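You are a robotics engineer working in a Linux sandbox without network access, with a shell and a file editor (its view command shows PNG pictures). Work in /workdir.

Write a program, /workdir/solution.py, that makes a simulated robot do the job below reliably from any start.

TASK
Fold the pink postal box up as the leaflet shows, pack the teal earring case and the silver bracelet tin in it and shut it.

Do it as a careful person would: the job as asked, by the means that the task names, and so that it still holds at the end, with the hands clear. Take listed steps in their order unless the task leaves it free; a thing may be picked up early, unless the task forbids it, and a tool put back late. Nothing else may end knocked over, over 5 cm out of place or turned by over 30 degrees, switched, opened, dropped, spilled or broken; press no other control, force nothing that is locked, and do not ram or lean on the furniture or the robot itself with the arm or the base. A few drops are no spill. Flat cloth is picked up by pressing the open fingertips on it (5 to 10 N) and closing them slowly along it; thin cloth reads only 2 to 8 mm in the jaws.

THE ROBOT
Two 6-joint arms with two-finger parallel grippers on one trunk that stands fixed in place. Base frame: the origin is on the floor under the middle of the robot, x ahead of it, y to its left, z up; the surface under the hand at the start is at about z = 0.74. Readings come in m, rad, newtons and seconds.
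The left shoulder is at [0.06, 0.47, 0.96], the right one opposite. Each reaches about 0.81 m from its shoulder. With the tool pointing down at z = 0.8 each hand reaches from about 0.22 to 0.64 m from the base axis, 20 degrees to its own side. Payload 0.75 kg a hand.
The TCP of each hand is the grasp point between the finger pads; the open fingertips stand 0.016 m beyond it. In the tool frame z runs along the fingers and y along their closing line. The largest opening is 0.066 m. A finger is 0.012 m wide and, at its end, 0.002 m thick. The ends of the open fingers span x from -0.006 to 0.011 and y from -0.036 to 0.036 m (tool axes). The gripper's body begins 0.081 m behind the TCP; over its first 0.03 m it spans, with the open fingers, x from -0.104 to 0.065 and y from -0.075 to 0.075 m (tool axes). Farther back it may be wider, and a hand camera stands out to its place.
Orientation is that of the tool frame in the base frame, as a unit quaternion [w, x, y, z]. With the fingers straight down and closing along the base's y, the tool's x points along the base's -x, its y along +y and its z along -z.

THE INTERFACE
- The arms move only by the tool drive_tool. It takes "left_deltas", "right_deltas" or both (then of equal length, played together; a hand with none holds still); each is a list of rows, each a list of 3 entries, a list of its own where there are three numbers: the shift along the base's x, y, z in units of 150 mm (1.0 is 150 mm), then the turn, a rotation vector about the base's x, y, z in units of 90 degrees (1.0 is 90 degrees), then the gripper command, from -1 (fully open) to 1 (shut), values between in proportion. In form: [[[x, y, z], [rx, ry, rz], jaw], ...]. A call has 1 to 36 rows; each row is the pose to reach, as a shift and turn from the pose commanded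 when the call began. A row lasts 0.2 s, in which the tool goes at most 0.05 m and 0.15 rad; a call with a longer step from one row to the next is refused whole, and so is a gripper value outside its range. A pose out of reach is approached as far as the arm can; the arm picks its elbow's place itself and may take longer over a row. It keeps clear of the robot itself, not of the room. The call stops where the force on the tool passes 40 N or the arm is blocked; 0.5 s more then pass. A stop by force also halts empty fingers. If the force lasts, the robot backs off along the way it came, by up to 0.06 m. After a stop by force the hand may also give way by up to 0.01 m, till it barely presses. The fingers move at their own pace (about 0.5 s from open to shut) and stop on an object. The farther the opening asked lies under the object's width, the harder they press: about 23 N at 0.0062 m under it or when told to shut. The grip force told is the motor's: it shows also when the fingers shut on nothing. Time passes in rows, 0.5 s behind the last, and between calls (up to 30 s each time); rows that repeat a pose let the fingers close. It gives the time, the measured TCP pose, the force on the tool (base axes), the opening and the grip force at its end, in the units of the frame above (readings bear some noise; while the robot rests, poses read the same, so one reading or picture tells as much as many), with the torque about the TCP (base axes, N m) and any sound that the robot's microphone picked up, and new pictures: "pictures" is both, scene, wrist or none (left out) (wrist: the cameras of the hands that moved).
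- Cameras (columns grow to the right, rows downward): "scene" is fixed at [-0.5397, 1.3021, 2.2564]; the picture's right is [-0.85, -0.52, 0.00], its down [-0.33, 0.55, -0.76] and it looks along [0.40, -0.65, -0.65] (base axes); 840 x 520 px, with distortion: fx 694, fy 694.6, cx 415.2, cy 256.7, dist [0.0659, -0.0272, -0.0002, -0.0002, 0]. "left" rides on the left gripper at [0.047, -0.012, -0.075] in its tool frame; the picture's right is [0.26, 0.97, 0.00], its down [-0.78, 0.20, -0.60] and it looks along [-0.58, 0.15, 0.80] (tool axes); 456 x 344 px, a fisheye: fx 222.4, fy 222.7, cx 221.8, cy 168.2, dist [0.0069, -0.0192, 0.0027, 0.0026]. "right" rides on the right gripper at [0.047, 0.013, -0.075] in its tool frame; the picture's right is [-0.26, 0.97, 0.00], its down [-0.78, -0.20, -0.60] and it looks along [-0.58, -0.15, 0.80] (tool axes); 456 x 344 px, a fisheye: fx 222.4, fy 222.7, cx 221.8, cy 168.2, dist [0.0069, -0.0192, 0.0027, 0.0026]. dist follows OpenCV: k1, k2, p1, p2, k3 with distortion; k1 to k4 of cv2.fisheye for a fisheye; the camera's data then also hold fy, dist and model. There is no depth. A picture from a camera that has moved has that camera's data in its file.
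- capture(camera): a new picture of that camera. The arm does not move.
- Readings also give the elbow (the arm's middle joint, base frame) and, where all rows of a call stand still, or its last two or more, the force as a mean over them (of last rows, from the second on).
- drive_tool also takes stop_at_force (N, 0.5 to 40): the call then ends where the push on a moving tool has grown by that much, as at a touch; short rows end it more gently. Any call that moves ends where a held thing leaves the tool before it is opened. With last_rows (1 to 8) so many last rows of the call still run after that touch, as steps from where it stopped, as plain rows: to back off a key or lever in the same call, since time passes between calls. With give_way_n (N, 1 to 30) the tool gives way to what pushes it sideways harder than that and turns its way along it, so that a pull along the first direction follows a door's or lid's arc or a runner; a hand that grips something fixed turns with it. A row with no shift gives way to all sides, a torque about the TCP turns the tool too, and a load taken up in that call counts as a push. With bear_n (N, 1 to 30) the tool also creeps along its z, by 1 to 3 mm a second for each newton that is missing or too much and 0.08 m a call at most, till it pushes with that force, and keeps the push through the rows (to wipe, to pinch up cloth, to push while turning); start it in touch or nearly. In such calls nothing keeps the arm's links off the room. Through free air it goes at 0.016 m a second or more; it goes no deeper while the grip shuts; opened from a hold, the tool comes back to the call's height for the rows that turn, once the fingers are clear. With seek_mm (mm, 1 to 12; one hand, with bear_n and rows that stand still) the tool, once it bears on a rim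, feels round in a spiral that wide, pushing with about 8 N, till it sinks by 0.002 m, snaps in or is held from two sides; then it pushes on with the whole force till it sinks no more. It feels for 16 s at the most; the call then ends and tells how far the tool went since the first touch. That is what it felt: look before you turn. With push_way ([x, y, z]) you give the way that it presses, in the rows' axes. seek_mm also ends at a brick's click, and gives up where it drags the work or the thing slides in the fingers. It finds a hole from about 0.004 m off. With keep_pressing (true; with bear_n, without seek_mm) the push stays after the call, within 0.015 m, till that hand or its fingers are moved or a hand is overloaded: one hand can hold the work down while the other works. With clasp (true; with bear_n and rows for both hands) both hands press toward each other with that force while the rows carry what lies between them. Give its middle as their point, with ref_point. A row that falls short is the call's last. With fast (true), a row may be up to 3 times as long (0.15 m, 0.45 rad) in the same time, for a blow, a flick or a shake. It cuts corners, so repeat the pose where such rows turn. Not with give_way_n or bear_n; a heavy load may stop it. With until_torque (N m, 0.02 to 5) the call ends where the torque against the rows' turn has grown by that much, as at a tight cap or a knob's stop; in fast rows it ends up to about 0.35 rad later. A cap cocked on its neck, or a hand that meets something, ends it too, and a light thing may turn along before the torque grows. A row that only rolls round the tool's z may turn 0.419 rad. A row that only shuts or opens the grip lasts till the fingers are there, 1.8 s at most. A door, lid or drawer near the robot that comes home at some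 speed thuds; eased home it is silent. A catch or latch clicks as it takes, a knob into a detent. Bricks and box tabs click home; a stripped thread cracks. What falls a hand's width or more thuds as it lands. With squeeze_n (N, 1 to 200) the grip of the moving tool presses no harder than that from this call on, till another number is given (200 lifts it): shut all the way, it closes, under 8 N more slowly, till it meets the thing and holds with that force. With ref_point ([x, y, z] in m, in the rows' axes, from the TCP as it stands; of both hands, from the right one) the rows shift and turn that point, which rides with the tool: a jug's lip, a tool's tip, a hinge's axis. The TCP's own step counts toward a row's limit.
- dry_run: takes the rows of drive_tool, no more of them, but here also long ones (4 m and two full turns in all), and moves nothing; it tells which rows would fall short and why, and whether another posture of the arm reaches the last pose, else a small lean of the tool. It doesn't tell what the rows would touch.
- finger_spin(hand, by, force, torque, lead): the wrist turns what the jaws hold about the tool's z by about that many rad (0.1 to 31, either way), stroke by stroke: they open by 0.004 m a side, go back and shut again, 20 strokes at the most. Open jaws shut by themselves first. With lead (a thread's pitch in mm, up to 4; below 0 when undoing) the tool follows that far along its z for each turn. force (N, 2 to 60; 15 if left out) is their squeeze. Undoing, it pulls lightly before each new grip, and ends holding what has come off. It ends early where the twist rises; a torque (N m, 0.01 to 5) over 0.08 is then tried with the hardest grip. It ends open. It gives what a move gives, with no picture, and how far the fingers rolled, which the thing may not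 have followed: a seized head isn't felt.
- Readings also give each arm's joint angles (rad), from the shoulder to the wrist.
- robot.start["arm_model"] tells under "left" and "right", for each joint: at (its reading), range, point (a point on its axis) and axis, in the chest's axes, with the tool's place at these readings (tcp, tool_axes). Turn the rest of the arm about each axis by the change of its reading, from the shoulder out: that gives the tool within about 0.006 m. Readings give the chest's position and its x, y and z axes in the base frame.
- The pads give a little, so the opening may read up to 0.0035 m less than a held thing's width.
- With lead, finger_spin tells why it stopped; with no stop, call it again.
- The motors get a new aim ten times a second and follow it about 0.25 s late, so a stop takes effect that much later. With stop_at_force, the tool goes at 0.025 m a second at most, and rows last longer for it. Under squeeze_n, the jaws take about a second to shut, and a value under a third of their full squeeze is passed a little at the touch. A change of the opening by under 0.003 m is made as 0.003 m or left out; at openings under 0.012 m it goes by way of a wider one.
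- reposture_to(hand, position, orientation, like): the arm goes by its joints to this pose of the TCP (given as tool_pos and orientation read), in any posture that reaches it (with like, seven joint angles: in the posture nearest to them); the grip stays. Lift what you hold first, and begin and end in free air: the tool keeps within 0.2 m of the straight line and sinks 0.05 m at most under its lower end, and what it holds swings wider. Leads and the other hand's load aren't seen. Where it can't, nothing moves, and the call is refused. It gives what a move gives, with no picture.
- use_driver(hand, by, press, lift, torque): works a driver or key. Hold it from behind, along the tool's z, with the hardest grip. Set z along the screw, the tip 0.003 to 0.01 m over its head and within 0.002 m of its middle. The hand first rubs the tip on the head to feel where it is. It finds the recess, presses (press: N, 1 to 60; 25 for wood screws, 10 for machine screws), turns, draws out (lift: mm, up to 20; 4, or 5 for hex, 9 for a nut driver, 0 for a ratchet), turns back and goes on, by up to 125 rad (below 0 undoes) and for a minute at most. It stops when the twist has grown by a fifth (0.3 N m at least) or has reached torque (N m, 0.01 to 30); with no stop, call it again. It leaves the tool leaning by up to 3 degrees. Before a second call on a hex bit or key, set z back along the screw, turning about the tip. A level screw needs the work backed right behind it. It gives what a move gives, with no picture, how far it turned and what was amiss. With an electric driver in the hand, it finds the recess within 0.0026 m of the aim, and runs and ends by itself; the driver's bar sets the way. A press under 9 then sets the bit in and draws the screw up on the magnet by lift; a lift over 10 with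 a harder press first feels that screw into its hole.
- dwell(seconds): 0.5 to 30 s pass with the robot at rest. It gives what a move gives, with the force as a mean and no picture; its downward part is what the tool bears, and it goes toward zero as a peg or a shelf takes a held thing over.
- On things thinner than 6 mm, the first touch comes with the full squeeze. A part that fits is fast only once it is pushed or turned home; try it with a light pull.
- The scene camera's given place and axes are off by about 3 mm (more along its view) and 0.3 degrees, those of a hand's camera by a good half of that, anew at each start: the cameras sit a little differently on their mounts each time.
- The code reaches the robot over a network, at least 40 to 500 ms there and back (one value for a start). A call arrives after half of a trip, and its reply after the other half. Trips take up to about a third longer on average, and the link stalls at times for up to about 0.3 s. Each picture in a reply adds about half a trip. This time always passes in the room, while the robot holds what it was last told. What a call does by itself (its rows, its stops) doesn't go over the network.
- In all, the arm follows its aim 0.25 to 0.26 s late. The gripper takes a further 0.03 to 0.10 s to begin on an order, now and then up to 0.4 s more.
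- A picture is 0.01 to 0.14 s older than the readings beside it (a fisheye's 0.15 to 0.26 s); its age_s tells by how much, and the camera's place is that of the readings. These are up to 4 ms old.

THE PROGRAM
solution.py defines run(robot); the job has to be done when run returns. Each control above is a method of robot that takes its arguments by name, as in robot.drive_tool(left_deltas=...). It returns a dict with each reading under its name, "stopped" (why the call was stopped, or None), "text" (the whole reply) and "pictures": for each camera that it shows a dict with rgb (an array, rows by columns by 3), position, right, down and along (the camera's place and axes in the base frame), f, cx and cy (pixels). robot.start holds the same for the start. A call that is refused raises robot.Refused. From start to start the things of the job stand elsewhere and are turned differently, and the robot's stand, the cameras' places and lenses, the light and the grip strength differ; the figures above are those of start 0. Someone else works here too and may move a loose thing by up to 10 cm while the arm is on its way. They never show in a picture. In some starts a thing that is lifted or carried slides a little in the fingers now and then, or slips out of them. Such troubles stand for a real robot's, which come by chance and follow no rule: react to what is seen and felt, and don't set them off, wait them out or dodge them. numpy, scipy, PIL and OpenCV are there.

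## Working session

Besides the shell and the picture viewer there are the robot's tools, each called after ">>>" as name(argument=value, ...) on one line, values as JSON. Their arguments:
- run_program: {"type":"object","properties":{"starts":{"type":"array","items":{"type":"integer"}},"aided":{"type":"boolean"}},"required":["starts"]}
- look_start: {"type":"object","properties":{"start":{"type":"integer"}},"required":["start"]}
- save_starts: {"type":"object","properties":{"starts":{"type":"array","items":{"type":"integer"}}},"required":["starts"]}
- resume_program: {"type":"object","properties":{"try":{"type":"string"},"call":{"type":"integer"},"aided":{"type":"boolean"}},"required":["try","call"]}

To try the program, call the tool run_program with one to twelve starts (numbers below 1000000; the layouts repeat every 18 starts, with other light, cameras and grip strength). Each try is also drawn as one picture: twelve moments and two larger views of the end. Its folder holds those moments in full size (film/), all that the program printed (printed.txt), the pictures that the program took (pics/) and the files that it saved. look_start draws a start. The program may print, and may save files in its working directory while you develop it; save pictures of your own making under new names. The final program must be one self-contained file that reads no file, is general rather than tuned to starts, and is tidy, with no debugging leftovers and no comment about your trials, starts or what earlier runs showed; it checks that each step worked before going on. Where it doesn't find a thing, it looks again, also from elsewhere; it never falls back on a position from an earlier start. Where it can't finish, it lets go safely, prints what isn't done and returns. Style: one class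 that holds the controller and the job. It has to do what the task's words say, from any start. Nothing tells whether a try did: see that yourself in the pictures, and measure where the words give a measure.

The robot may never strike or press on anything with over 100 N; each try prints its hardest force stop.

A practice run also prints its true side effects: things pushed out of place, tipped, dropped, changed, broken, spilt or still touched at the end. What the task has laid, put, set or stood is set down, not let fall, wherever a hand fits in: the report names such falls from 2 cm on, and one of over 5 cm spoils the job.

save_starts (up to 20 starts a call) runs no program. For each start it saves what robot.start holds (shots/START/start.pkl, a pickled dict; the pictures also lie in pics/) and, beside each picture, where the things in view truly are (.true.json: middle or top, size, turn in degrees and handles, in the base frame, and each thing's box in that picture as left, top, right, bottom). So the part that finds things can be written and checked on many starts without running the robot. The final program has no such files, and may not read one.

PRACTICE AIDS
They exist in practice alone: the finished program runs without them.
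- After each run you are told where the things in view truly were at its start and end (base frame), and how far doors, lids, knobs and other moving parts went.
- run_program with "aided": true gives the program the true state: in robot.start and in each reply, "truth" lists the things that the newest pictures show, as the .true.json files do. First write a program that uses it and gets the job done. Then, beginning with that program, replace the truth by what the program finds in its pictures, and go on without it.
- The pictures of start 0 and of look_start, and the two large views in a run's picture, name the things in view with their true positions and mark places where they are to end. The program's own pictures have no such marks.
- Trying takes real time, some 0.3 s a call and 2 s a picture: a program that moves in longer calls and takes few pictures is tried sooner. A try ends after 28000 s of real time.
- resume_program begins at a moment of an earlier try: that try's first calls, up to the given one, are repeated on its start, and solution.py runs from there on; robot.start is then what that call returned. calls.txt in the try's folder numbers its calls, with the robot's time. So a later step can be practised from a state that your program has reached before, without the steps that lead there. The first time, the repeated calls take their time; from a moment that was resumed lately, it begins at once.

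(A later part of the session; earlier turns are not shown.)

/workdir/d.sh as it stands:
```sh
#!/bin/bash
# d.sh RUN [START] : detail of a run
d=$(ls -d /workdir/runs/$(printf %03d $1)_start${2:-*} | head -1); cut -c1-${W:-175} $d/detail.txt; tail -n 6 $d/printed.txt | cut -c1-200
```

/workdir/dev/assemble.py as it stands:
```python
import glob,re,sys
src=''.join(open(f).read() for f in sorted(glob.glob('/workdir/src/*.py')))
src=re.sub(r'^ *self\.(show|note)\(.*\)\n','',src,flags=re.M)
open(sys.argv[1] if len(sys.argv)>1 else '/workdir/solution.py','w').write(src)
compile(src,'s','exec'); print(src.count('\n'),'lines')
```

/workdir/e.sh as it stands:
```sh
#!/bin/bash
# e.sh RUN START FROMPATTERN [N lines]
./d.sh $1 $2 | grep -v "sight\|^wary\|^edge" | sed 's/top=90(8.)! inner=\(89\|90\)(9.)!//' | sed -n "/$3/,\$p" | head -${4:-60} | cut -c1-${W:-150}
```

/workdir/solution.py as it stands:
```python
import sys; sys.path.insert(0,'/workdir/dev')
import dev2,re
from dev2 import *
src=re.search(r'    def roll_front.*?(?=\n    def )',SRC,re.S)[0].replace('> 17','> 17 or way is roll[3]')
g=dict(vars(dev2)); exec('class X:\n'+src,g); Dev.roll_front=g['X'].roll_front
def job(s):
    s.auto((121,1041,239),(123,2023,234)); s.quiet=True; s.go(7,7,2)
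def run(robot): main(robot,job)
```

>>> resume_program(try="123_start2023", call=234, aided=true)

```text
start 2023: the program ran to its end; ended at 992 s after 60 calls; force stops 0; side effects: none; picture: runs/131_start2023/film.png
truly, at the start (base frame, m): pink postal box middle [0.384, 0.035, 0.741], turned 152.0 degrees; teal earring case middle [0.444, -0.356, 0.757], turned 113.0 degrees; pink postal box inside top [0.383, 0.034, 0.743], turned 152.0 degrees; silver bracelet tin middle [0.358, -0.382, 0.757], turned 107.0 degrees; pink postal box right back ear middle [0.241, 0.012, 0.741], turned to 0.0 degrees (shut 90.0, open 0.0); pink postal box back wall middle [0.341, -0.045, 0.741], turned to -0.0 degrees (shut 90.0, open 0.0); pink postal box right lid wing middle [0.209, -0.074, 0.741], turned to 0.0 degrees (shut 90.0, open 0.0); pink postal box lid middle [0.301, -0.12, 0.741], turned to -0.0 degrees (shut 90.0, open 0.0); pink postal box right side middle [0.282, 0.09, 0.741], turned to -0.0 degrees (shut 90.0, open 0.0); grey order pad middle [0.401, -0.369, 0.744], turned 107.0 degrees; pink postal box lid flap middle [0.263, -0.192, 0.741], turned to -0.0 degrees (shut 90.0, open 0.0); pink postal box left back ear middle [0.444, -0.097, 0.741], turned to 0.0 degrees (shut 90.0, open 0.0); pink postal box right front ear middle [0.323, 0.167, 0.741], turned to -0.0 degrees (shut 90.0, open 0.0); pink postal box left lid wing middle [0.39, -0.171, 0.741], turned to 0.0 degrees (shut 90.0, open 0.0); pink postal box front wall middle [0.427, 0.115, 0.741], turned to -0.0 degrees (shut 90.0, open 0.0); pink postal box left side middle [0.486, -0.02, 0.741], turned to -0.0 degrees (shut 90.0, open 0.0)
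truly, at the end (base frame, m): pink postal box middle [0.416, 0.022, 0.742], turned -17.0 degrees; teal earring case middle [0.444, -0.356, 0.757], turned 113.0 degrees; pink postal box inside top [0.416, 0.024, 0.743], turned -17.0 degrees; silver bracelet tin middle [0.358, -0.382, 0.757], turned 107.0 degrees; pink postal box left side middle [0.333, 0.047, 0.771], turned to 89.9 degrees (shut 90.0, open 0.0); pink postal box left back ear middle [0.378, 0.094, 0.771], turned to 90.4 degrees (shut 90.0, open 0.0); pink postal box wall top middle [0.399, -0.034, 0.8], turned to 82.2 degrees (shut 90.0, open 0.0); pink postal box inner wall middle [0.4, -0.03, 0.772], turned to 97.0 degrees (shut 90.0, open 0.0); pink postal box front wall middle [0.398, -0.037, 0.771], turned to 89.6 degrees (shut 90.0, open 0.0); pink postal box back wall middle [0.442, 0.109, 0.742], turned to -0.0 degrees (shut 90.0, open 0.0); pink postal box left lid wing middle [0.369, 0.223, 0.742], turned to 0.3 degrees (shut 90.0, open 0.0); pink postal box right back ear middle [0.487, 0.062, 0.771], turned to 88.9 degrees (shut 90.0, open 0.0); pink postal box right side middle [0.499, -0.003, 0.771], turned to 89.8 degrees (shut 90.0, open 0.0); pink postal box lid middle [0.467, 0.191, 0.742], turned to 0.0 degrees (shut 90.0, open 0.0); pink postal box lid flap middle [0.49, 0.268, 0.742], turned to -0.0 degrees (shut 90.0, open 0.0); pink postal box right lid wing middle [0.566, 0.164, 0.742], turned to 0.2 degrees (shut 90.0, open 0.0)
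truly, parts that move: pink postal box right back ear turns from 90 (shut) to 0 (open) degrees: 0 at the start, -39 to 152.5 on the way, 88.9 at the end; pink postal box back wall turns from 90 (shut) to 0 (open) degrees: -0 at the start, -0.3 to 0.4 on the way, -0 at the end; pink postal box right lid wing turns from 90 (shut) to 0 (open) degrees: 0 at the start, 0 to 0.2 on the way, 0.2 at the end; pink postal box lid turns from 90 (shut) to 0 (open) degrees: -0 at the start, -0.3 to 0.1 on the way, 0 at the end; pink postal box right side turns from 90 (shut) to 0 (open) degrees: -0 at the start, -0 to 149.6 on the way, 89.8 at the end; pink postal box lid flap turns from 90 (shut) to 0 (open) degrees: -0 at the start, -0 to -0 on the way, -0 at the end; pink postal box left back ear turns from 90 (shut) to 0 (open) degrees: 0 at the start, -72.2 to 154.8 on the way, 90.4 at the end; pink postal box right front ear turns from 90 (shut) to 0 (open) degrees: -0 at the start, -30.8 to 153.8 on the way, 89.6 at the end
```

```bash
cd /workdir; for r in 130 131; do ./d.sh $r | grep -v "look\|slide\|plan\|route" | cut -c1-150; done; cd dev; python3 ro.py 130 131; cd ..; grep -n -B12 -A12 "does not come over" runs/123_start2026/detail.txt | cut -c1-170
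```

```text
== locking the inner wall #239 t=843 real=0
  inspect #249  sh 0.81 n 462 err 2,-3,0,0.7 top=11(14) inner=11(4)!
  stroke -30,0,-10,1 hold 1,19 z 0.1,-0.8,-0.6
roll #267 False 10,-8,3
roll #268 False -11,4,0
roll #269 False -11,3,1
roll #270 True 5,-2,9
roll #271 True -7,3,9
roll #272 True 8,-4,8
roll #273 True 10,-6,5
  stroke 1 hold 68,-62 z -0.4,-0.4,-0.8
   >> 282 heard: click, click
press #285 True 2
  inspect #293  sh 0.89 n 471 err 1,-4,0,0.8 
END 293 t 1011.0 real 88
== locking the inner wall #234 t=804 real=0
  inspect #245  sh 0.87 n 518 err 1,1,0,0.0 top=12(6)! inner=12(18)!
  stroke 30,0,10,-1 hold 0,34 z 0.1,-0.7,-0.7
roll #263 False -4,-12,6
roll #264 False 4,8,-0
roll #265 False 5,7,1
roll #266 True -2,-4,11
roll #267 True 5,5,9
roll #268 True -4,-10,5
roll #269 True -6,-13,5
  stroke 1 hold -45,-62 z 0.7,0.0,-0.7
   >> 281 heard: click, click
press #285 True 2
  inspect #294  sh 0.91 n 394 err 2,-2,0,0.1 top=90(82)! inner=90(97)!
END 294 t 991.0 real 95
131_2023 r-0.2|  5,49 -12, 6  69| -0,57   8,-0  67| -1,62   7, 1  56| -2,53  -4,11  85|  9,37   5, 9 126|  3,32 -10, 5 135|  5,14 -13, 5 158
130_1041 l 0.2| 10,50  -8, 3  63|  4,54   4, 0  64|  4,59   3, 1  51|  3,48  -2, 9  87| 10,37   3, 9 110|  6,36  -4, 8 118|  2,16  -6, 5 149
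```

```bash
cd /workdir; ./e.sh 123 2026 "== shutting" 50; cat src/e_shut.py
```

```text
== shutting the lid #519 t=1625 real=852
plan left 2.8 at 0.44,0.04,42
shut #519 left [-15.   0. -20.   1.] [ 15.   0. -30.  -1.]
  look #520 r sh 0.82 n 146 err 2,8,-0,0.5 
  route #523 cost 4.9 lack 17,-7,-142
lack #526 r0,3,2 l0,-0,1
lack #527 r-0,3,3 l1,1,-1
lack #528 r-0,5,3 l-1,-0,-0
lack #529 r-0,9,3 l1,-1,1
lack #530 r0,12,3 l-0,-0,-1
lack #531 r-2,16,2 l-3,-3,4
lack #532 r-2,23,2 l2,-2,3
lack #533 r-2,24,2 l1,0,0
  inspect #539  sh 0.85 n 421 err 2,5,0,0.7 back=73(74) lid=23(22) flap=58(59) eB+=88(90) eB-=87(90)
RECOVER 539 None []
off #541 right 0 [0.  0.5 1.  1.  1.  1.2 2.6 1.  1.  1.  2.  2.  2.  3.3 6.9 2.  2.  2. ]
off #542 left 0 [0.2 0.9 1.3 1.2 1.2 1.5 2.1 2.3 1.9 1.5 2.6 2.2 2.3 2.5 3.2 4.  3.8 2.8]
  route #545 cost 3.2 lack -90,-2,14
  inspect #550  sh 0.83 n 620 err 2,7,0,0.0 lid=23(19)
== shutting the lid #550 t=1710 real=901
plan left 0.8 at 0.47,-0.00,33
shut #550 left [15.  0. 30. -1.] [-15.   0. -15.  -1.]
  look #551 r sh 0.76 n 202 err 3,8,-1,0.7 
lack #557 r-1,2,0 l-0,1,-2
lack #558 r-0,2,2 l1,-1,0
lack #559 r0,2,-0 l2,2,-0
lack #560 r-1,3,-0 l1,-2,4
lack #561 r-0,6,2 l1,0,0
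lack #562 r-1,4,2 l0,1,0
lack #563 r-0,1,1 l0,-1,0
lack #564 r0,1,-0 l0,-1,1
  inspect #570  sh 0.91 n 302 err 1,8,0,-0.3 back=91(90) lid=55(54) flap=59(59)
lack #573 r1,-1,1
lack #574 r2,-2,2
lack #575 r-1,-0,-2
lack #576 l1,-1,2 r1,-1,0
lack #577 l-0,-1,0 r0,-2,1
lack #578 l0,-0,-1 r1,-1,1
lack #579 l-0,-1,-1 r-2,1,-3
  inspect #584  sh 0.86 n 439 err 0,9,0,0.6 back=87(87) lid=77(78) flap=100(96)
lag #587 72 -4 -0,0,-1
lag #588 64 -6 -6,-4,0
lag #589 59 -1 -3,-1,4
lag #590 53 4 -4,-4,12
  inspect #596  sh 0.86 n 418 err 2,8,0,0.1 back=87(88) lid=94(95) flap=86(84)
END 598 t 1838.0 real 965
shutting the lid: the lid does not come over
The box is folded, packed and shut.

    # ---------------------------------------------------------------- shutting

    def touch(self, stroke, name, s, ramp, width=0., force=0., **angles):
        """Way with a fingertip on a panel's outer face, s mm from its crease, when the box has these angles."""
        F = inv(stroke.frame) @ panel_frames({**self.angles, **angles})[name]
        out, _, up = apply(F, np.array([s, 0, -1.5 if width else -3]) * MM) / MM
        return stroke.at(out, up, ramp, width, force * F[:3:2, 2], -1)

    def press_on(self, ways, speed=.06):
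        """Each hand goes to its way against a spring, and beyond it by nearly as much as it is held back now."""
        tracks = {}
        for h, (T, width, push) in ways.items():
            held = np.clip(.85 * (self.true_pose(h, self.aim[h]) - self.tool(h))[:3, 3], -.018, .018)
            steps = self.line(h, [(pose(held) @ self.box @ T, width, self.box[:3, :3] @ push)], speed)
            tracks[h] = steps + steps[-1:] * 2
        self.play(tracks)
        self.note('lack', *[h[0] + fmt((T - inv(self.box) @ self.tool(h))[:3, 3] / MM) for h, (T, *_) in ways.items()])
        self.show('push', h)

    def shut(self):
        """One hand pushes the lid over and backs the box; the other tucks the flap in and presses the lid home."""
        pusher = Stroke(CREASES['back'], (-15, 0, 15), (0,), range(-30, 31, 10))
        tucker = Stroke(CREASES['front'], (-15, 0, 15), (0, -8, 8))
        on_lid, on_flap, tucker.width = partial(self.touch, pusher, 'lid'), partial(self.touch, tucker, 'flap'), 0.

        def cup(lid):
            """One finger on the lid and the other behind the upright back wall."""
            span = (50 * np.cos(np.radians(lid)) + 10, 50 * np.sin(np.radians(lid)) + 1.5)
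            return on_lid(50, np.degrees(np.arctan2(*span)), np.hypot(*span), 4, back=90, lid=lid)

        back, lid, flap = (self.angles[name] for name in ('back', 'lid', 'flap'))
        states = [{'back': max(b, back), 'lid': min(max(l, lid), 50)} for b, l in ((45, 0), (60, 2), (75, 4), (88, 20))]

        def over():
            under = on_lid(110, 55, 20, back=back - 12)
            return [(under[0] @ pose(-.06 * EZ), *under[1:]), under, on_lid(92, 55, 20, back=back - 8)] + [
                on_lid(max(s - .85 * lid, 15), *way, **state)
                for (s, *way), state in zip(((80, 55, 20), (60, 55, 30, 1), (52, 58, 45, 2), (50, 60, 56, 4)), states)]

        half, home = {'back': 90, 'lid': 54}, {'back': 90, 'lid': 70, 'flap': 106}
        aside, aloft = partial(tucker.at, 55, 65, 45), partial(tucker.at, 60, 130, 30)
        push = self.stroke_task(pusher, over() + [cup(54), cup(70)], [{}] * 3 + states + [half, home], .1)
        ways = tucker.at(3, 50, 50), aside(), aloft(), on_flap(44, 35, **half, flap=flap - 12), on_flap(36, 35, **home)
        tuck = self.stroke_task(tucker, ways, [half] * 4 + [home, {'back': 90, 'lid': 38}], .03)
        askew = pusher.grid[push.picks, :1] + tucker.grid[tuck.picks, 0]
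        plan = self.arrange(push, tuck._replace(coupling=(askew / 10) ** 2))
        h, g = plan.hand, OTHER[plan.hand]
        pusher.pick, tucker.pick = push.picks[plan.path], tuck.picks[plan.others[0]]
        self.note('shut', h, pusher.grid[pusher.pick], tucker.grid[tucker.pick])

        self.travel(g, self.box @ tucker.at(45, 110, 30)[0], OPEN, pictures='wrist')
        self.look(g)
        self.run_stroke(g, [tucker.at(20, 50, 50), tucker.at(4, 50, 50)], .1)
        self.settle(g, 2 * MM)
        self.push[g] = self.box[:3, 1] / 2
        self.travel(h, self.box @ over()[0][0], .02)
        self.loose.update(back=(60, 90), lid=(20, 65), flap=(flap - 20, flap + 5))
        self.run_stroke(h, over()[1:4], rest=0)
        for way in over()[4:] + [cup(a) for a in (29, 38, 46) if a > lid] + [cup(54)] * 2:
            self.press_on({g: tucker.at(1.5, 50, 50), h: way})
        self.angles.update(back=89., lid=52.)
        self.run_stroke(g, [tucker.at(20, 50, 50)], .015, 0)
        self.show('free', h)
        self.run_stroke(g, [aside(), aloft()], .1, 0)
        for bent in (107, 111, 115):
            self.inspect(.006, [g])
            if self.angles['back'] < 80 or self.angles['lid'] < 33:
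                raise Stuck('the lid does not come over')
            if self.angles['lid'] < 61:
                self.travel(g, self.box @ raised(on_flap(44, 35)[0], .04), 0.)
                self.run_stroke(g, [on_flap(44, 35, flap=self.angles['flap'] - 12)])
                self.settle(g)
                for r, force, a in ((44, 1, 62), (42, 2, 85), (38, 3, bent)):
                    self.press_on({g: on_flap(r, 35, 0, force, flap=a)}, .04)
            else:
                self.travel(g, self.box @ tucker.at(40, 90, 35)[0], 0.)
                self.run_stroke(g, [tucker.at(10, 72, 35), on_flap(36, 35, 0, 3, flap=bent)], .04)
            self.loose.update(back=(85, 90), lid=(62, 78), flap=(55, 105))
            for lid in [a for a in (46, 52, 57, 62, 68, 73) if a > self.angles['lid']]:
                self.press_on({h: cup(lid), g: on_flap(min(38, 168 - 2 * lid), 35, 0, 3, lid=lid, flap=bent)})
            self.angles.update(lid=72., flap=100.)
            self.run_stroke(g, [tucker.at(30, 85, 35), aloft()], .08, 0)
            self.inspect(.006, [g])
            if self.angles['flap'] > 71 and self.bent('back', 'lid') > 153:
                break
            self.loose.update(back=(85, 90), lid=(40, 65), flap=(55, 75))
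            self.press_on({h: cup(52)}, .04)
        else:
            raise Stuck('the flap does not go in')
        self.loose.update(back=(85, 90), lid=(55, 95), flap=(40, 100))
        self.travel(g, self.box @ tucker.at(-22, 135, 30)[0], 0.)
        tucker.ramp = 30.
        self.press_home(g, tucker)
        self.show('down', g)
        self.run_stroke(h, [on_lid(55, 40, 60, back=70, lid=60), on_lid(100, 40, 60, back=55, lid=55)], .08, 0)
        self.run_stroke(g, [tucker.at(-22, 70), tucker.at(-10, 130)], .05, 0)

    def press_home(self, h, stroke):
        """Press the lid down a little at a time, but not against something that holds it back."""
        self.run_stroke(h, [stroke.at(-22, 95)], rest=0)
        for up, force, rest in ((72, 2, 2), (64, 3, 2), (59, 4, 2), (53, 6, 12)):
            self.run_stroke(h, [stroke.at(-22, up, push=(0, -force))], .03, rest)
            self.note('lag', up, round(self.tip(h, stroke)[1] - up), fmt(self.now[h + '_contact_force']))
            if self.tip(h, stroke)[1] > up + 9:
                break
        self.angles.update(lid=92., flap=86.)

    def press_lid(self):
        """Press home a lid whose flap is in."""
        stroke = Stroke(CREASES['front'], (-15, 0, 15), (10, 25, -5))
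        task = self.stroke_task(stroke, [stroke.at(-22, up, width=0) for up in (110, 55)], [{}, {'lid': 90}], .03)
        plan = self.arrange(task)
        h, stroke.pick, stroke.width = plan.hand, task.picks[plan.path], 0.
        self.travel(h, self.box @ stroke.at(-22, 135)[0], 0.)
        self.loose.update(back=(60, 90), lid=(55, 95))
        self.press_home(h, stroke)
        self.run_stroke(h, [stroke.at(-22, 70), stroke.at(-22, 130)], .05, 0)
```

```bash
cd /workdir; python3 dev/assemble.py; python3 dev/unused.py solution.py; awk 'length>120' solution.py; python3 -c "import solution"; sed -n '/def roll_front/,/def pinch_front/p' solution.py; grep -n "self.note\|self.show\|fmt(" solution.py; mkdir -p bak/18; cp src/* bak/18/; cp solution.py bak/solution_132.py
```

```text
1928 lines
unused method __init__
unused method __init__
unused method __init__
unused global run
    def roll_front(self):
        """Push the front wall upright, roll the inner wall over the ears and pinch it to the slots."""
        stroke = self.front_stroke()

        def behind(angle, radius, ramp, width):
            """Way with the inner fingertip on a circle round the front wall's crease."""
            a = np.radians(angle)
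            return stroke.at(radius * np.cos(a), radius * np.sin(a), ramp, width, finger=-1)

        def astride(up, ramp, width, down=0, ease=0):
            """Way with the outer fingertip on the front wall, or eased off it, and the inner one on the inner wall."""
            return stroke.at(2 + ease, up, ramp, width + ease, (0, -down))

        if self.bent(*ROLL) < 85:
            bent = self.bent('top', 'inner')
            low, reach = max(self.angles['front'] + bent / 2 - 9, 2), 120 * np.cos(np.radians(bent + 15) / 2) - 13
            under = ((0, 30, 37), (1, 11, 37), (8, 4, 39))
            rise = np.linspace((low + 20, reach - 2), (100, reach - 13), 7)
            lead = [partial(behind, low + a, reach + r, ramp, 0) for a, r, ramp in under]
            lead += [partial(behind, a, r, 44, np.clip(a - 30, 0, 48)) for a, r in rise]
            lead += [partial(stroke.at, -24, 86, 42, 48, finger=-1)]
            states, marks = [{}, {'front': 50}, {'front': 90}], lead[:1] + lead[5::4]
        else:
            lead = [partial(stroke.at, *p) for p in (
                (115, 30, 45, 56), (52, 29, 45, 58), (42, 31, 45, 52), (33, 36, 45, 46), (18, 45, 42, 48))]
            states, marks = [{}, {'front': 55}, {'front': 60}], lead[:1] + lead[1::2]
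        roll = [partial(astride, *p) for p in (
            (47, 35, 50), (48, 35, 39), (52, 38, 26), (43, 36, 25, 6), (35, 35, 25, 8), (24, 18, 28), (8, 0, 28))]
        states += [{'front': 90, 'top': top, 'inner': inner} for top, inner in ((25, 45), (45, 45), (90, 45), (90, 70))]
        presses = self.presses()
        h = self.begin(stroke, marks + roll[::2], states, .085, FLOOR_BACK, later=[presses])
        self.loose.update(front=(0, 90), inner=(10, 90), top=(10, 90))
        self.run_stroke(h, [lead[0]()])
        self.settle(h, 2 * MM)
        for way in lead[1:]:
            self.run_stroke(h, [way()], .05, 1)
        jammed = False
        for way in roll:
            self.run_stroke(h, [way(ease=6 * jammed)], .05, 1)
            jammed |= self.now[h + '_contact_force'][2] > 17
        self.lock_tabs(h, stroke, presses)

    def pinch_front(self):
```

>>> run_program(starts=[2034,2035,2036,2037,2038,2039,2040,2044,2045,2048,2050,2051])

```text
start 2034: the program ran to its end; ended at 1764 s after 570 calls; force stops 1, the hardest at 40 N; side effects: none; picture: runs/132_start2034/film.png
truly, at the start (base frame, m): pink postal box middle [0.348, 0.068, 0.741], turned 156.0 degrees; teal earring case middle [0.464, -0.348, 0.757], turned 91.0 degrees; pink postal box inside top [0.347, 0.067, 0.743], turned 156.0 degrees; silver bracelet tin middle [0.374, -0.34, 0.757], turned 85.0 degrees; grey order pad middle [0.419, -0.344, 0.744], turned 85.0 degrees; pink postal box left lid wing middle [0.368, -0.137, 0.741], turned to 0.0 degrees (shut 90.0, open 0.0); pink postal box front wall middle [0.385, 0.151, 0.741], turned to -0.0 degrees (shut 90.0, open 0.0); pink postal box back wall middle [0.311, -0.014, 0.741], turned to -0.0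 degrees (shut 90.0, open 0.0); pink postal box right side middle [0.243, 0.116, 0.741], turned to -0.0 degrees (shut 90.0, open 0.0); pink postal box wall top middle [0.399, 0.181, 0.741], turned to -0.0 degrees (shut 90.0, open 0.0); pink postal box left side middle [0.453, 0.021, 0.741], turned to -0.0 degrees (shut 90.0, open 0.0); pink postal box right front ear middle [0.279, 0.196, 0.741], turned to -0.0 degrees (shut 90.0, open 0.0); pink postal box right back ear middle [0.207, 0.036, 0.741], turned to 0.0 degrees (shut 90.0, open 0.0); pink postal box inner wall middle [0.412, 0.21, 0.741], turned to -0.0 degrees (shut 90.0, open 0.0); pink postal box left front ear middle [0.489, 0.101, 0.741], turned to -0.0 degrees (shut 90.0, open 0.0); pink postal box lid flap middle [0.242, -0.166, 0.741], turned to -0.0 degrees (shut 90.0, open 0.0)
truly, at the end (base frame, m): pink postal box inside top [0.317, 0.065, 0.743], turned -150.0 degrees; grey order pad middle [0.419, -0.344, 0.744], turned 85.0 degrees; pink postal box wall top middle [0.287, 0.117, 0.8], turned to 88.1 degrees (shut 90.0, open 0.0); pink postal box front wall middle [0.285, 0.12, 0.771], turned to 89.5 degrees (shut 90.0, open 0.0); pink postal box inner wall middle [0.289, 0.113, 0.771], turned to 91.2 degrees (shut 90.0, open 0.0); pink postal box lid flap middle [0.291, 0.109, 0.769], turned to 84.7 degrees (shut 90.0, open 0.0); pink postal box left side middle [0.39, 0.109, 0.771], turned to 91.1 degrees (shut 90.0, open 0.0)
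truly, parts that move: pink postal box left lid wing turns from 90 (shut) to 0 (open) degrees: 0 at the start, 0 to 168 on the way, 97.1 at the end; pink postal box front wall turns from 90 (shut) to 0 (open) degrees: -0 at the start, -0 to 90.5 on the way, 89.5 at the end; pink postal box back wall turns from 90 (shut) to 0 (open) degrees: -0 at the start, -0.7 to 90.5 on the way, 88 at the end; pink postal box right side turns from 90 (shut) to 0 (open) degrees: -0 at the start, -0 to 152.3 on the way, 89.8 at the end; pink postal box wall top turns from 90 (shut) to 0 (open) degrees: -0 at the start, -0 to 99.3 on the way, 88.1 at the end; pink postal box left side turns from 90 (shut) to 0 (open) degrees: -0 at the start, -0 to 158.4 on the way, 91.1 at the end; pink postal box right front ear turns from 90 (shut) to 0 (open) degrees: -0 at the start, -48.7 to 153.5 on the way, 89.6 at the end; pink postal box right back ear turns from 90 (shut) to 0 (open) degrees: 0 at the start, -48.6 to 156 on the way, 89.5 at the end
locking the inner wall: stopped in row 4 (left hand): the force on the tool passed its limit at 40 N (the readings are from after the stop); the commanded pose is now the measured one
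The box is folded, packed and shut.

start 2035: the program ran to its end; ended at 1622 s after 496 calls; force stops 0; side effects: none; picture: runs/132_start2035/film.png
truly, at the start (base frame, m): pink postal box middle [0.433, 0.057, 0.741], turned -162.0 degrees; teal earring case middle [0.404, -0.387, 0.757], turned 26.0 degrees; pink postal box inside top [0.433, 0.056, 0.743], turned -162.0 degrees; silver bracelet tin middle [0.373, -0.303, 0.757], turned 20.0 degrees; pink postal box right side middle [0.323, 0.022, 0.741], turned to -0.0 degrees (shut 90.0, open 0.0); pink postal box right front ear middle [0.296, 0.105, 0.741], turned to -0.0 degrees (shut 90.0, open 0.0); pink postal box front wall middle [0.405, 0.144, 0.741], turned to -0.0 degrees (shut 90.0, open 0.0); grey order pad middle [0.388, -0.345, 0.744], turned 20.0 degrees; pink postal box right back ear middle [0.349, -0.061, 0.741], turned to 0.0 degrees (shut 90.0, open 0.0); pink postal box wall top middle [0.395, 0.175, 0.741], turned to -0.0 degrees (shut 90.0, open 0.0); pink postal box back wall middle [0.46, -0.029, 0.741], turned to -0.0 degrees (shut 90.0, open 0.0); pink postal box inner wall middle [0.386, 0.205, 0.741], turned to -0.0 degrees (shut 90.0, open 0.0); pink postal box left side middle [0.543, 0.092, 0.741], turned to -0.0 degrees (shut 90.0, open 0.0); pink postal box left front ear middle [0.516, 0.176, 0.741], turned to -0.0 degrees (shut 90.0, open 0.0); pink postal box right lid wing middle [0.389, -0.145, 0.741], turned to 0.0 degrees (shut 90.0, open 0.0); pink postal box lid middle [0.486, -0.111, 0.741], turned to -0.0 degrees (shut 90.0, open 0.0)
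truly, at the end (base frame, m): pink postal box inside top [0.36, 0.051, 0.743], turned -139.0 degrees; grey order pad middle [0.388, -0.345, 0.744], turned 20.0 degrees; pink postal box left front ear middle [0.363, 0.134, 0.771], turned to 89.6 degrees (shut 90.0, open 0.0); pink postal box wall top middle [0.32, 0.096, 0.8], turned to 86.0 degrees (shut 90.0, open 0.0)
truly, parts that move: pink postal box right side turns from 90 (shut) to 0 (open) degrees: -0 at the start, -0 to 150.6 on the way, 89.9 at the end; pink postal box right front ear turns from 90 (shut) to 0 (open) degrees: -0 at the start, -42.6 to 150 on the way, 89.6 at the end; pink postal box front wall turns from 90 (shut) to 0 (open) degrees: -0 at the start, -0.1 to 90.5 on the way, 89.6 at the end; pink postal box right back ear turns from 90 (shut) to 0 (open) degrees: 0 at the start, -42.5 to 153.5 on the way, 89.5 at the end; pink postal box wall top turns from 90 (shut) to 0 (open) degrees: -0 at the start, -0 to 97.1 on the way, 86 at the end; pink postal box back wall turns from 90 (shut) to 0 (open) degrees: -0 at the start, -0.7 to 90.5 on the way, 88 at the end; pink postal box inner wall turns from 90 (shut) to 0 (open) degrees: -0 at the start, -0 to 109.6 on the way, 94.2 at the end; pink postal box left side turns from 90 (shut) to 0 (open) degrees: -0 at the start, -0 to 144.8 on the way, 89.9 at the end
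The box is folded, packed and shut.

start 2036: the program ran to its end; ended at 1530 s after 469 calls; force stops 0; side effects: none; picture: runs/132_start2036/film.png
truly, at the start (base frame, m): pink postal box middle [0.432, 0.089, 0.741], turned -164.0 degrees; teal earring case middle [0.324, -0.427, 0.757], turned -34.0 degrees; pink postal box inside top [0.432, 0.087, 0.743], turned -164.0 degrees; silver bracelet tin middle [0.381, -0.358, 0.757], turned -40.0 degrees; grey order pad middle [0.353, -0.392, 0.744], turned -40.0 degrees; pink postal box right side middle [0.321, 0.057, 0.741], turned to -0.0 degrees (shut 90.0, open 0.0); pink postal box right back ear middle [0.345, -0.027, 0.741], turned to 0.0 degrees (shut 90.0, open 0.0); pink postal box right front ear middle [0.297, 0.141, 0.741], turned to -0.0 degrees (shut 90.0, open 0.0); pink postal box back wall middle [0.457, 0.001, 0.741], turned to -0.0 degrees (shut 90.0, open 0.0); pink postal box front wall middle [0.407, 0.176, 0.741], turned to -0.0 degrees (shut 90.0, open 0.0); pink postal box lid flap middle [0.503, -0.158, 0.741], turned to -0.0 degrees (shut 90.0, open 0.0); pink postal box wall top middle [0.398, 0.207, 0.741], turned to -0.0 degrees (shut 90.0, open 0.0); pink postal box right lid wing middle [0.382, -0.112, 0.741], turned to 0.0 degrees (shut 90.0, open 0.0); pink postal box inner wall middle [0.389, 0.238, 0.741], turned to -0.0 degrees (shut 90.0, open 0.0); pink postal box lid middle [0.48, -0.081, 0.741], turned to -0.0 degrees (shut 90.0, open 0.0); pink postal box left side middle [0.543, 0.121, 0.741], turned to -0.0 degrees (shut 90.0, open 0.0)
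truly, at the end (base frame, m): pink postal box inside top [0.359, 0.067, 0.743], turned -153.0 degrees; grey order pad middle [0.353, -0.392, 0.744], turned -40.0 degrees; pink postal box wall top middle [0.332, 0.12, 0.799], turned to 93.4 degrees (shut 90.0, open 0.0); pink postal box front wall middle [0.33, 0.123, 0.771], turned to 89.6 degrees (shut 90.0, open 0.0); pink postal box inner wall middle [0.333, 0.117, 0.77], turned to 86.8 degrees (shut 90.0, open 0.0); pink postal box lid flap middle [0.335, 0.113, 0.768], turned to 83.4 degrees (shut 90.0, open 0.0)
truly, parts that move: pink postal box right side turns from 90 (shut) to 0 (open) degrees: -0 at the start, -0 to 150.7 on the way, 89.9 at the end; pink postal box right back ear turns from 90 (shut) to 0 (open) degrees: 0 at the start, -42.9 to 154.1 on the way, 89.5 at the end; pink postal box right front ear turns from 90 (shut) to 0 (open) degrees: -0 at the start, -43 to 154 on the way, 89.6 at the end; pink postal box back wall turns from 90 (shut) to 0 (open) degrees: -0 at the start, -0.7 to 90.5 on the way, 88 at the end; pink postal box front wall turns from 90 (shut) to 0 (open) degrees: -0 at the start, -0 to 90.5 on the way, 89.6 at the end; pink postal box lid flap turns from 90 (shut) to 0 (open) degrees: -0 at the start, -0 to 109.9 on the way, 83.4 at the end; pink postal box wall top turns from 90 (shut) to 0 (open) degrees: -0 at the start, -0.1 to 97.6 on the way, 93.4 at the end; pink postal box right lid wing turns from 90 (shut) to 0 (open) degrees: 0 at the start, 0 to 163.5 on the way, 94.3 at the end
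The box is folded, packed and shut.

start 2037: the program ran to its end; ended at 1644 s after 515 calls; force stops 1, the hardest at 40 N; side effects: none; picture: runs/132_start2037/film.png
truly, at the start (base frame, m): pink postal box middle [0.387, 0.05, 0.741], turned 160.0 degrees; teal earring case middle [0.39, -0.355, 0.757], turned 170.0 degrees; pink postal box inside top [0.387, 0.048, 0.743], turned 160.0 degrees; silver bracelet tin middle [0.365, -0.441, 0.757], turned 164.0 degrees; grey order pad middle [0.378, -0.398, 0.744], turned 164.0 degrees; pink postal box right side middle [0.279, 0.09, 0.741], turned to -0.0 degrees (shut 90.0, open 0.0); pink postal box right back ear middle [0.248, 0.008, 0.741], turned to 0.0 degrees (shut 90.0, open 0.0); pink postal box back wall middle [0.356, -0.035, 0.741], turned to -0.0 degrees (shut 90.0, open 0.0); pink postal box lid flap middle [0.298, -0.191, 0.741], turned to -0.0 degrees (shut 90.0, open 0.0); pink postal box right front ear middle [0.309, 0.172, 0.741], turned to -0.0 degrees (shut 90.0, open 0.0); pink postal box right lid wing middle [0.229, -0.083, 0.741], turned to 0.0 degrees (shut 90.0, open 0.0); pink postal box front wall middle [0.419, 0.135, 0.741], turned to -0.0 degrees (shut 90.0, open 0.0); pink postal box lid middle [0.326, -0.116, 0.741], turned to -0.0 degrees (shut 90.0, open 0.0); pink postal box left lid wing middle [0.421, -0.154, 0.741], turned to 0.0 degrees (shut 90.0, open 0.0); pink postal box wall top middle [0.43, 0.165, 0.741], turned to -0.0 degrees (shut 90.0, open 0.0); pink postal box left side middle [0.496, 0.009, 0.741], turned to -0.0 degrees (shut 90.0, open 0.0)
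truly, at the end (base frame, m): pink postal box inside top [0.313, 0.032, 0.743], turned -146.0 degrees; grey order pad middle [0.378, -0.398, 0.744], turned 164.0 degrees; pink postal box wall top middle [0.279, 0.082, 0.799], turned to 92.4 degrees (shut 90.0, open 0.0)
truly, parts that move: pink postal box right side turns from 90 (shut) to 0 (open) degrees: -0 at the start, -0 to 149.7 on the way, 89.9 at the end; pink postal box right back ear turns from 90 (shut) to 0 (open) degrees: 0 at the start, -40 to 154.6 on the way, 89.5 at the end; pink postal box back wall turns from 90 (shut) to 0 (open) degrees: -0 at the start, -0.7 to 90.5 on the way, 88 at the end; pink postal box lid flap turns from 90 (shut) to 0 (open) degrees: -0 at the start, -0 to 111.7 on the way, 84.4 at the end; pink postal box right front ear turns from 90 (shut) to 0 (open) degrees: -0 at the start, -32.3 to 154 on the way, 89.6 at the end; pink postal box right lid wing turns from 90 (shut) to 0 (open) degrees: 0 at the start, 0 to 169 on the way, 97.4 at the end; pink postal box front wall turns from 90 (shut) to 0 (open) degrees: -0 at the start, -0.1 to 90.5 on the way, 89.5 at the end; pink postal box lid turns from 90 (shut) to 0 (open) degrees: -0 at the start, -0.2 to 95.4 on the way, 95.3 at the end
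locking the inner wall: stopped in row 4 (left hand): the force on the tool passed its limit at 40 N (the readings are from after the stop); the commanded pose is now the measured one
The box is folded, packed and shut.

start 2038: the program ran to its end; ended at 1901 s after 565 calls; force stops 0; side effects: none; picture: runs/132_start2038/film.png
truly, at the start (base frame, m): pink postal box middle [0.321, 0.15, 0.741], turned -161.0 degrees; teal earring case middle [0.659, -0.179, 0.757], turned 65.0 degrees; pink postal box inside top [0.322, 0.148, 0.743], turned -161.0 degrees; silver bracelet tin middle [0.583, -0.132, 0.757], turned 59.0 degrees; pink postal box back wall middle [0.351, 0.064, 0.741], turned to -0.0 degrees (shut 90.0, open 0.0); pink postal box front wall middle [0.292, 0.235, 0.741], turned to -0.0 degrees (shut 90.0, open 0.0); pink postal box left side middle [0.431, 0.188, 0.741], turned to -0.0 degrees (shut 90.0, open 0.0); pink postal box right side middle [0.212, 0.112, 0.741], turned to -0.0 degrees (shut 90.0, open 0.0); pink postal box wall top middle [0.281, 0.266, 0.741], turned to -0.0 degrees (shut 90.0, open 0.0); pink postal box left back ear middle [0.459, 0.105, 0.741], turned to 0.0 degrees (shut 90.0, open 0.0); pink postal box right back ear middle [0.241, 0.029, 0.741], turned to 0.0 degrees (shut 90.0, open 0.0); pink postal box left front ear middle [0.402, 0.27, 0.741], turned to -0.0 degrees (shut 90.0, open 0.0); pink postal box right front ear middle [0.184, 0.195, 0.741], turned to -0.0 degrees (shut 90.0, open 0.0); pink postal box lid middle [0.379, -0.017, 0.741], turned to -0.0 degrees (shut 90.0, open 0.0); pink postal box inner wall middle [0.271, 0.296, 0.741], turned to -0.0 degrees (shut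 90.0, open 0.0); pink postal box left lid wing middle [0.477, 0.014, 0.741], turned to 0.0 degrees (shut 90.0, open 0.0)
truly, at the end (base frame, m): leaflet middle [0.592, 0.387, 0.873], turned -34.0 degrees
truly, parts that move: pink postal box back wall turns from 90 (shut) to 0 (open) degrees: -0 at the start, -0.9 to 90.5 on the way, 88 at the end; pink postal box front wall turns from 90 (shut) to 0 (open) degrees: -0 at the start, -0.1 to 90.5 on the way, 89.5 at the end; pink postal box left side turns from 90 (shut) to 0 (open) degrees: -0 at the start, -0 to 151.2 on the way, 89.8 at the end; pink postal box right side turns from 90 (shut) to 0 (open) degrees: -0 at the start, -0 to 154.6 on the way, 89.9 at the end; pink postal box wall top turns from 90 (shut) to 0 (open) degrees: -0 at the start, -1 to 96.9 on the way, 89.7 at the end; pink postal box left back ear turns from 90 (shut) to 0 (open) degrees: 0 at the start, -44.9 to 152.9 on the way, 89.5 at the end; pink postal box right back ear turns from 90 (shut) to 0 (open) degrees: 0 at the start, -56.8 to 153.2 on the way, 89.5 at the end; pink postal box left front ear turns from 90 (shut) to 0 (open) degrees: -0 at the start, -45 to 154.1 on the way, 89.6 at the end
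The box is folded, packed and shut.

start 2039: the program ran to its end; ended at 1798 s after 520 calls; force stops 0; side effects: none; picture: runs/132_start2039/film.png
truly, at the start (base frame, m): pink postal box middle [0.413, 0.028, 0.741], turned 175.0 degrees; teal earring case middle [0.457, -0.371, 0.757], turned 115.0 degrees; pink postal box inside top [0.413, 0.026, 0.743], turned 175.0 degrees; silver bracelet tin middle [0.371, -0.4, 0.757], turned 109.0 degrees; pink postal box lid flap middle [0.39, -0.228, 0.741], turned to -0.0 degrees (shut 90.0, open 0.0); grey order pad middle [0.414, -0.385, 0.744], turned 109.0 degrees; pink postal box lid middle [0.397, -0.148, 0.741], turned to -0.0 degrees (shut 90.0, open 0.0); pink postal box left lid wing middle [0.499, -0.16, 0.741], turned to 0.0 degrees (shut 90.0, open 0.0); pink postal box right lid wing middle [0.294, -0.141, 0.741], turned to 0.0 degrees (shut 90.0, open 0.0); pink postal box right side middle [0.298, 0.038, 0.741], turned to -0.0 degrees (shut 90.0, open 0.0); pink postal box back wall middle [0.405, -0.062, 0.741], turned to -0.0 degrees (shut 90.0, open 0.0); pink postal box right back ear middle [0.29, -0.049, 0.741], turned to 0.0 degrees (shut 90.0, open 0.0); pink postal box right front ear middle [0.306, 0.126, 0.741], turned to -0.0 degrees (shut 90.0, open 0.0); pink postal box left back ear middle [0.52, -0.07, 0.741], turned to 0.0 degrees (shut 90.0, open 0.0); pink postal box front wall middle [0.421, 0.118, 0.741], turned to -0.0 degrees (shut 90.0, open 0.0); pink postal box wall top middle [0.424, 0.151, 0.741], turned to -0.0 degrees (shut 90.0, open 0.0)
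truly, at the end (base frame, m): pink postal box inside top [0.367, 0.052, 0.743], turned -150.0 degrees; grey order pad middle [0.414, -0.385, 0.744], turned 109.0 degrees; pink postal box wall top middle [0.337, 0.104, 0.8], turned to 88.7 degrees (shut 90.0, open 0.0); pink postal box front wall middle [0.335, 0.107, 0.771], turned to 89.5 degrees (shut 90.0, open 0.0)
truly, parts that move: pink postal box lid flap turns from 90 (shut) to 0 (open) degrees: -0 at the start, -0 to 113.8 on the way, 85 at the end; pink postal box lid turns from 90 (shut) to 0 (open) degrees: -0 at the start, -0.1 to 95.3 on the way, 94.8 at the end; pink postal box left lid wing turns from 90 (shut) to 0 (open) degrees: 0 at the start, 0 to 170.2 on the way, 98.5 at the end; pink postal box right lid wing turns from 90 (shut) to 0 (open) degrees: 0 at the start, 0 to 166.9 on the way, 94.7 at the end; pink postal box right side turns from 90 (shut) to 0 (open) degrees: -0 at the start, -0 to 153.1 on the way, 89.9 at the end; pink postal box back wall turns from 90 (shut) to 0 (open) degrees: -0 at the start, -0.4 to 90.5 on the way, 88 at the end; pink postal box right back ear turns from 90 (shut) to 0 (open) degrees: 0 at the start, -51.5 to 153.4 on the way, 89.5 at the end; pink postal box right front ear turns from 90 (shut) to 0 (open) degrees: -0 at the start, -51.5 to 147 on the way, 89.6 at the end
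looking at the box: the arm fell short
The box is folded, packed and shut.

start 2040: the program ran to its end; ended at 1977 s after 549 calls; force stops 0; side effects: none; picture: runs/132_start2040/film.png
truly, at the start (base frame, m): pink postal box middle [0.3, 0.159, 0.741], turned -137.0 degrees; teal earring case middle [0.567, -0.157, 0.757], turned -50.0 degrees; pink postal box inside top [0.301, 0.157, 0.743], turned -137.0 degrees; silver bracelet tin middle [0.642, -0.107, 0.757], turned -56.0 degrees; pink postal box left side middle [0.384, 0.238, 0.741], turned to -0.0 degrees (shut 90.0, open 0.0); pink postal box left back ear middle [0.444, 0.174, 0.741], turned to 0.0 degrees (shut 90.0, open 0.0); pink postal box back wall middle [0.362, 0.093, 0.741], turned to -0.0 degrees (shut 90.0, open 0.0); pink postal box left front ear middle [0.324, 0.302, 0.741], turned to -0.0 degrees (shut 90.0, open 0.0); pink postal box front wall middle [0.238, 0.225, 0.741], turned to -0.0 degrees (shut 90.0, open 0.0); pink postal box left lid wing middle [0.498, 0.099, 0.741], turned to 0.0 degrees (shut 90.0, open 0.0); pink postal box wall top middle [0.215, 0.248, 0.741], turned to -0.0 degrees (shut 90.0, open 0.0); pink postal box lid middle [0.421, 0.031, 0.741], turned to -0.0 degrees (shut 90.0, open 0.0); pink postal box right side middle [0.216, 0.079, 0.741], turned to -0.0 degrees (shut 90.0, open 0.0); pink postal box inner wall middle [0.193, 0.271, 0.741], turned to -0.0 degrees (shut 90.0, open 0.0); pink postal box right back ear middle [0.276, 0.016, 0.741], turned to 0.0 degrees (shut 90.0, open 0.0); pink postal box right front ear middle [0.156, 0.143, 0.741], turned to -0.0 degrees (shut 90.0, open 0.0)
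truly, at the end (base frame, m): pink postal box middle [0.354, 0.04, 0.741], turned -144.0 degrees; pink postal box inside top [0.355, 0.038, 0.743], turned -144.0 degrees; pink postal box wall top middle [0.319, 0.087, 0.8], turned to 82.7 degrees (shut 90.0, open 0.0); pink postal box left front ear middle [0.366, 0.121, 0.771], turned to 89.6 degrees (shut 90.0, open 0.0)
truly, parts that move: pink postal box left side turns from 90 (shut) to 0 (open) degrees: -0 at the start, -0 to 156 on the way, 89.8 at the end; pink postal box left back ear turns from 90 (shut) to 0 (open) degrees: 0 at the start, -61.2 to 154.6 on the way, 89.5 at the end; pink postal box back wall turns from 90 (shut) to 0 (open) degrees: -0 at the start, -0.6 to 90.5 on the way, 88 at the end; pink postal box left front ear turns from 90 (shut) to 0 (open) degrees: -0 at the start, -61.2 to 152.8 on the way, 89.6 at the end; pink postal box front wall turns from 90 (shut) to 0 (open) degrees: -0 at the start, -0.2 to 90.5 on the way, 89.6 at the end; pink postal box left lid wing turns from 90 (shut) to 0 (open) degrees: 0 at the start, 0 to 168.1 on the way, 99.2 at the end; pink postal box wall top turns from 90 (shut) to 0 (open) degrees: -0 at the start, -0.4 to 84.2 on the way, 82.7 at the end; pink postal box lid turns from 90 (shut) to 0 (open) degrees: -0 at the start, -0.2 to 95.4 on the way, 95.3 at the end
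The box is folded, packed and shut.

start 2044: the program ran to its end; ended at 1584 s after 497 calls; force stops 0; side effects: none; picture: runs/132_start2044/film.png
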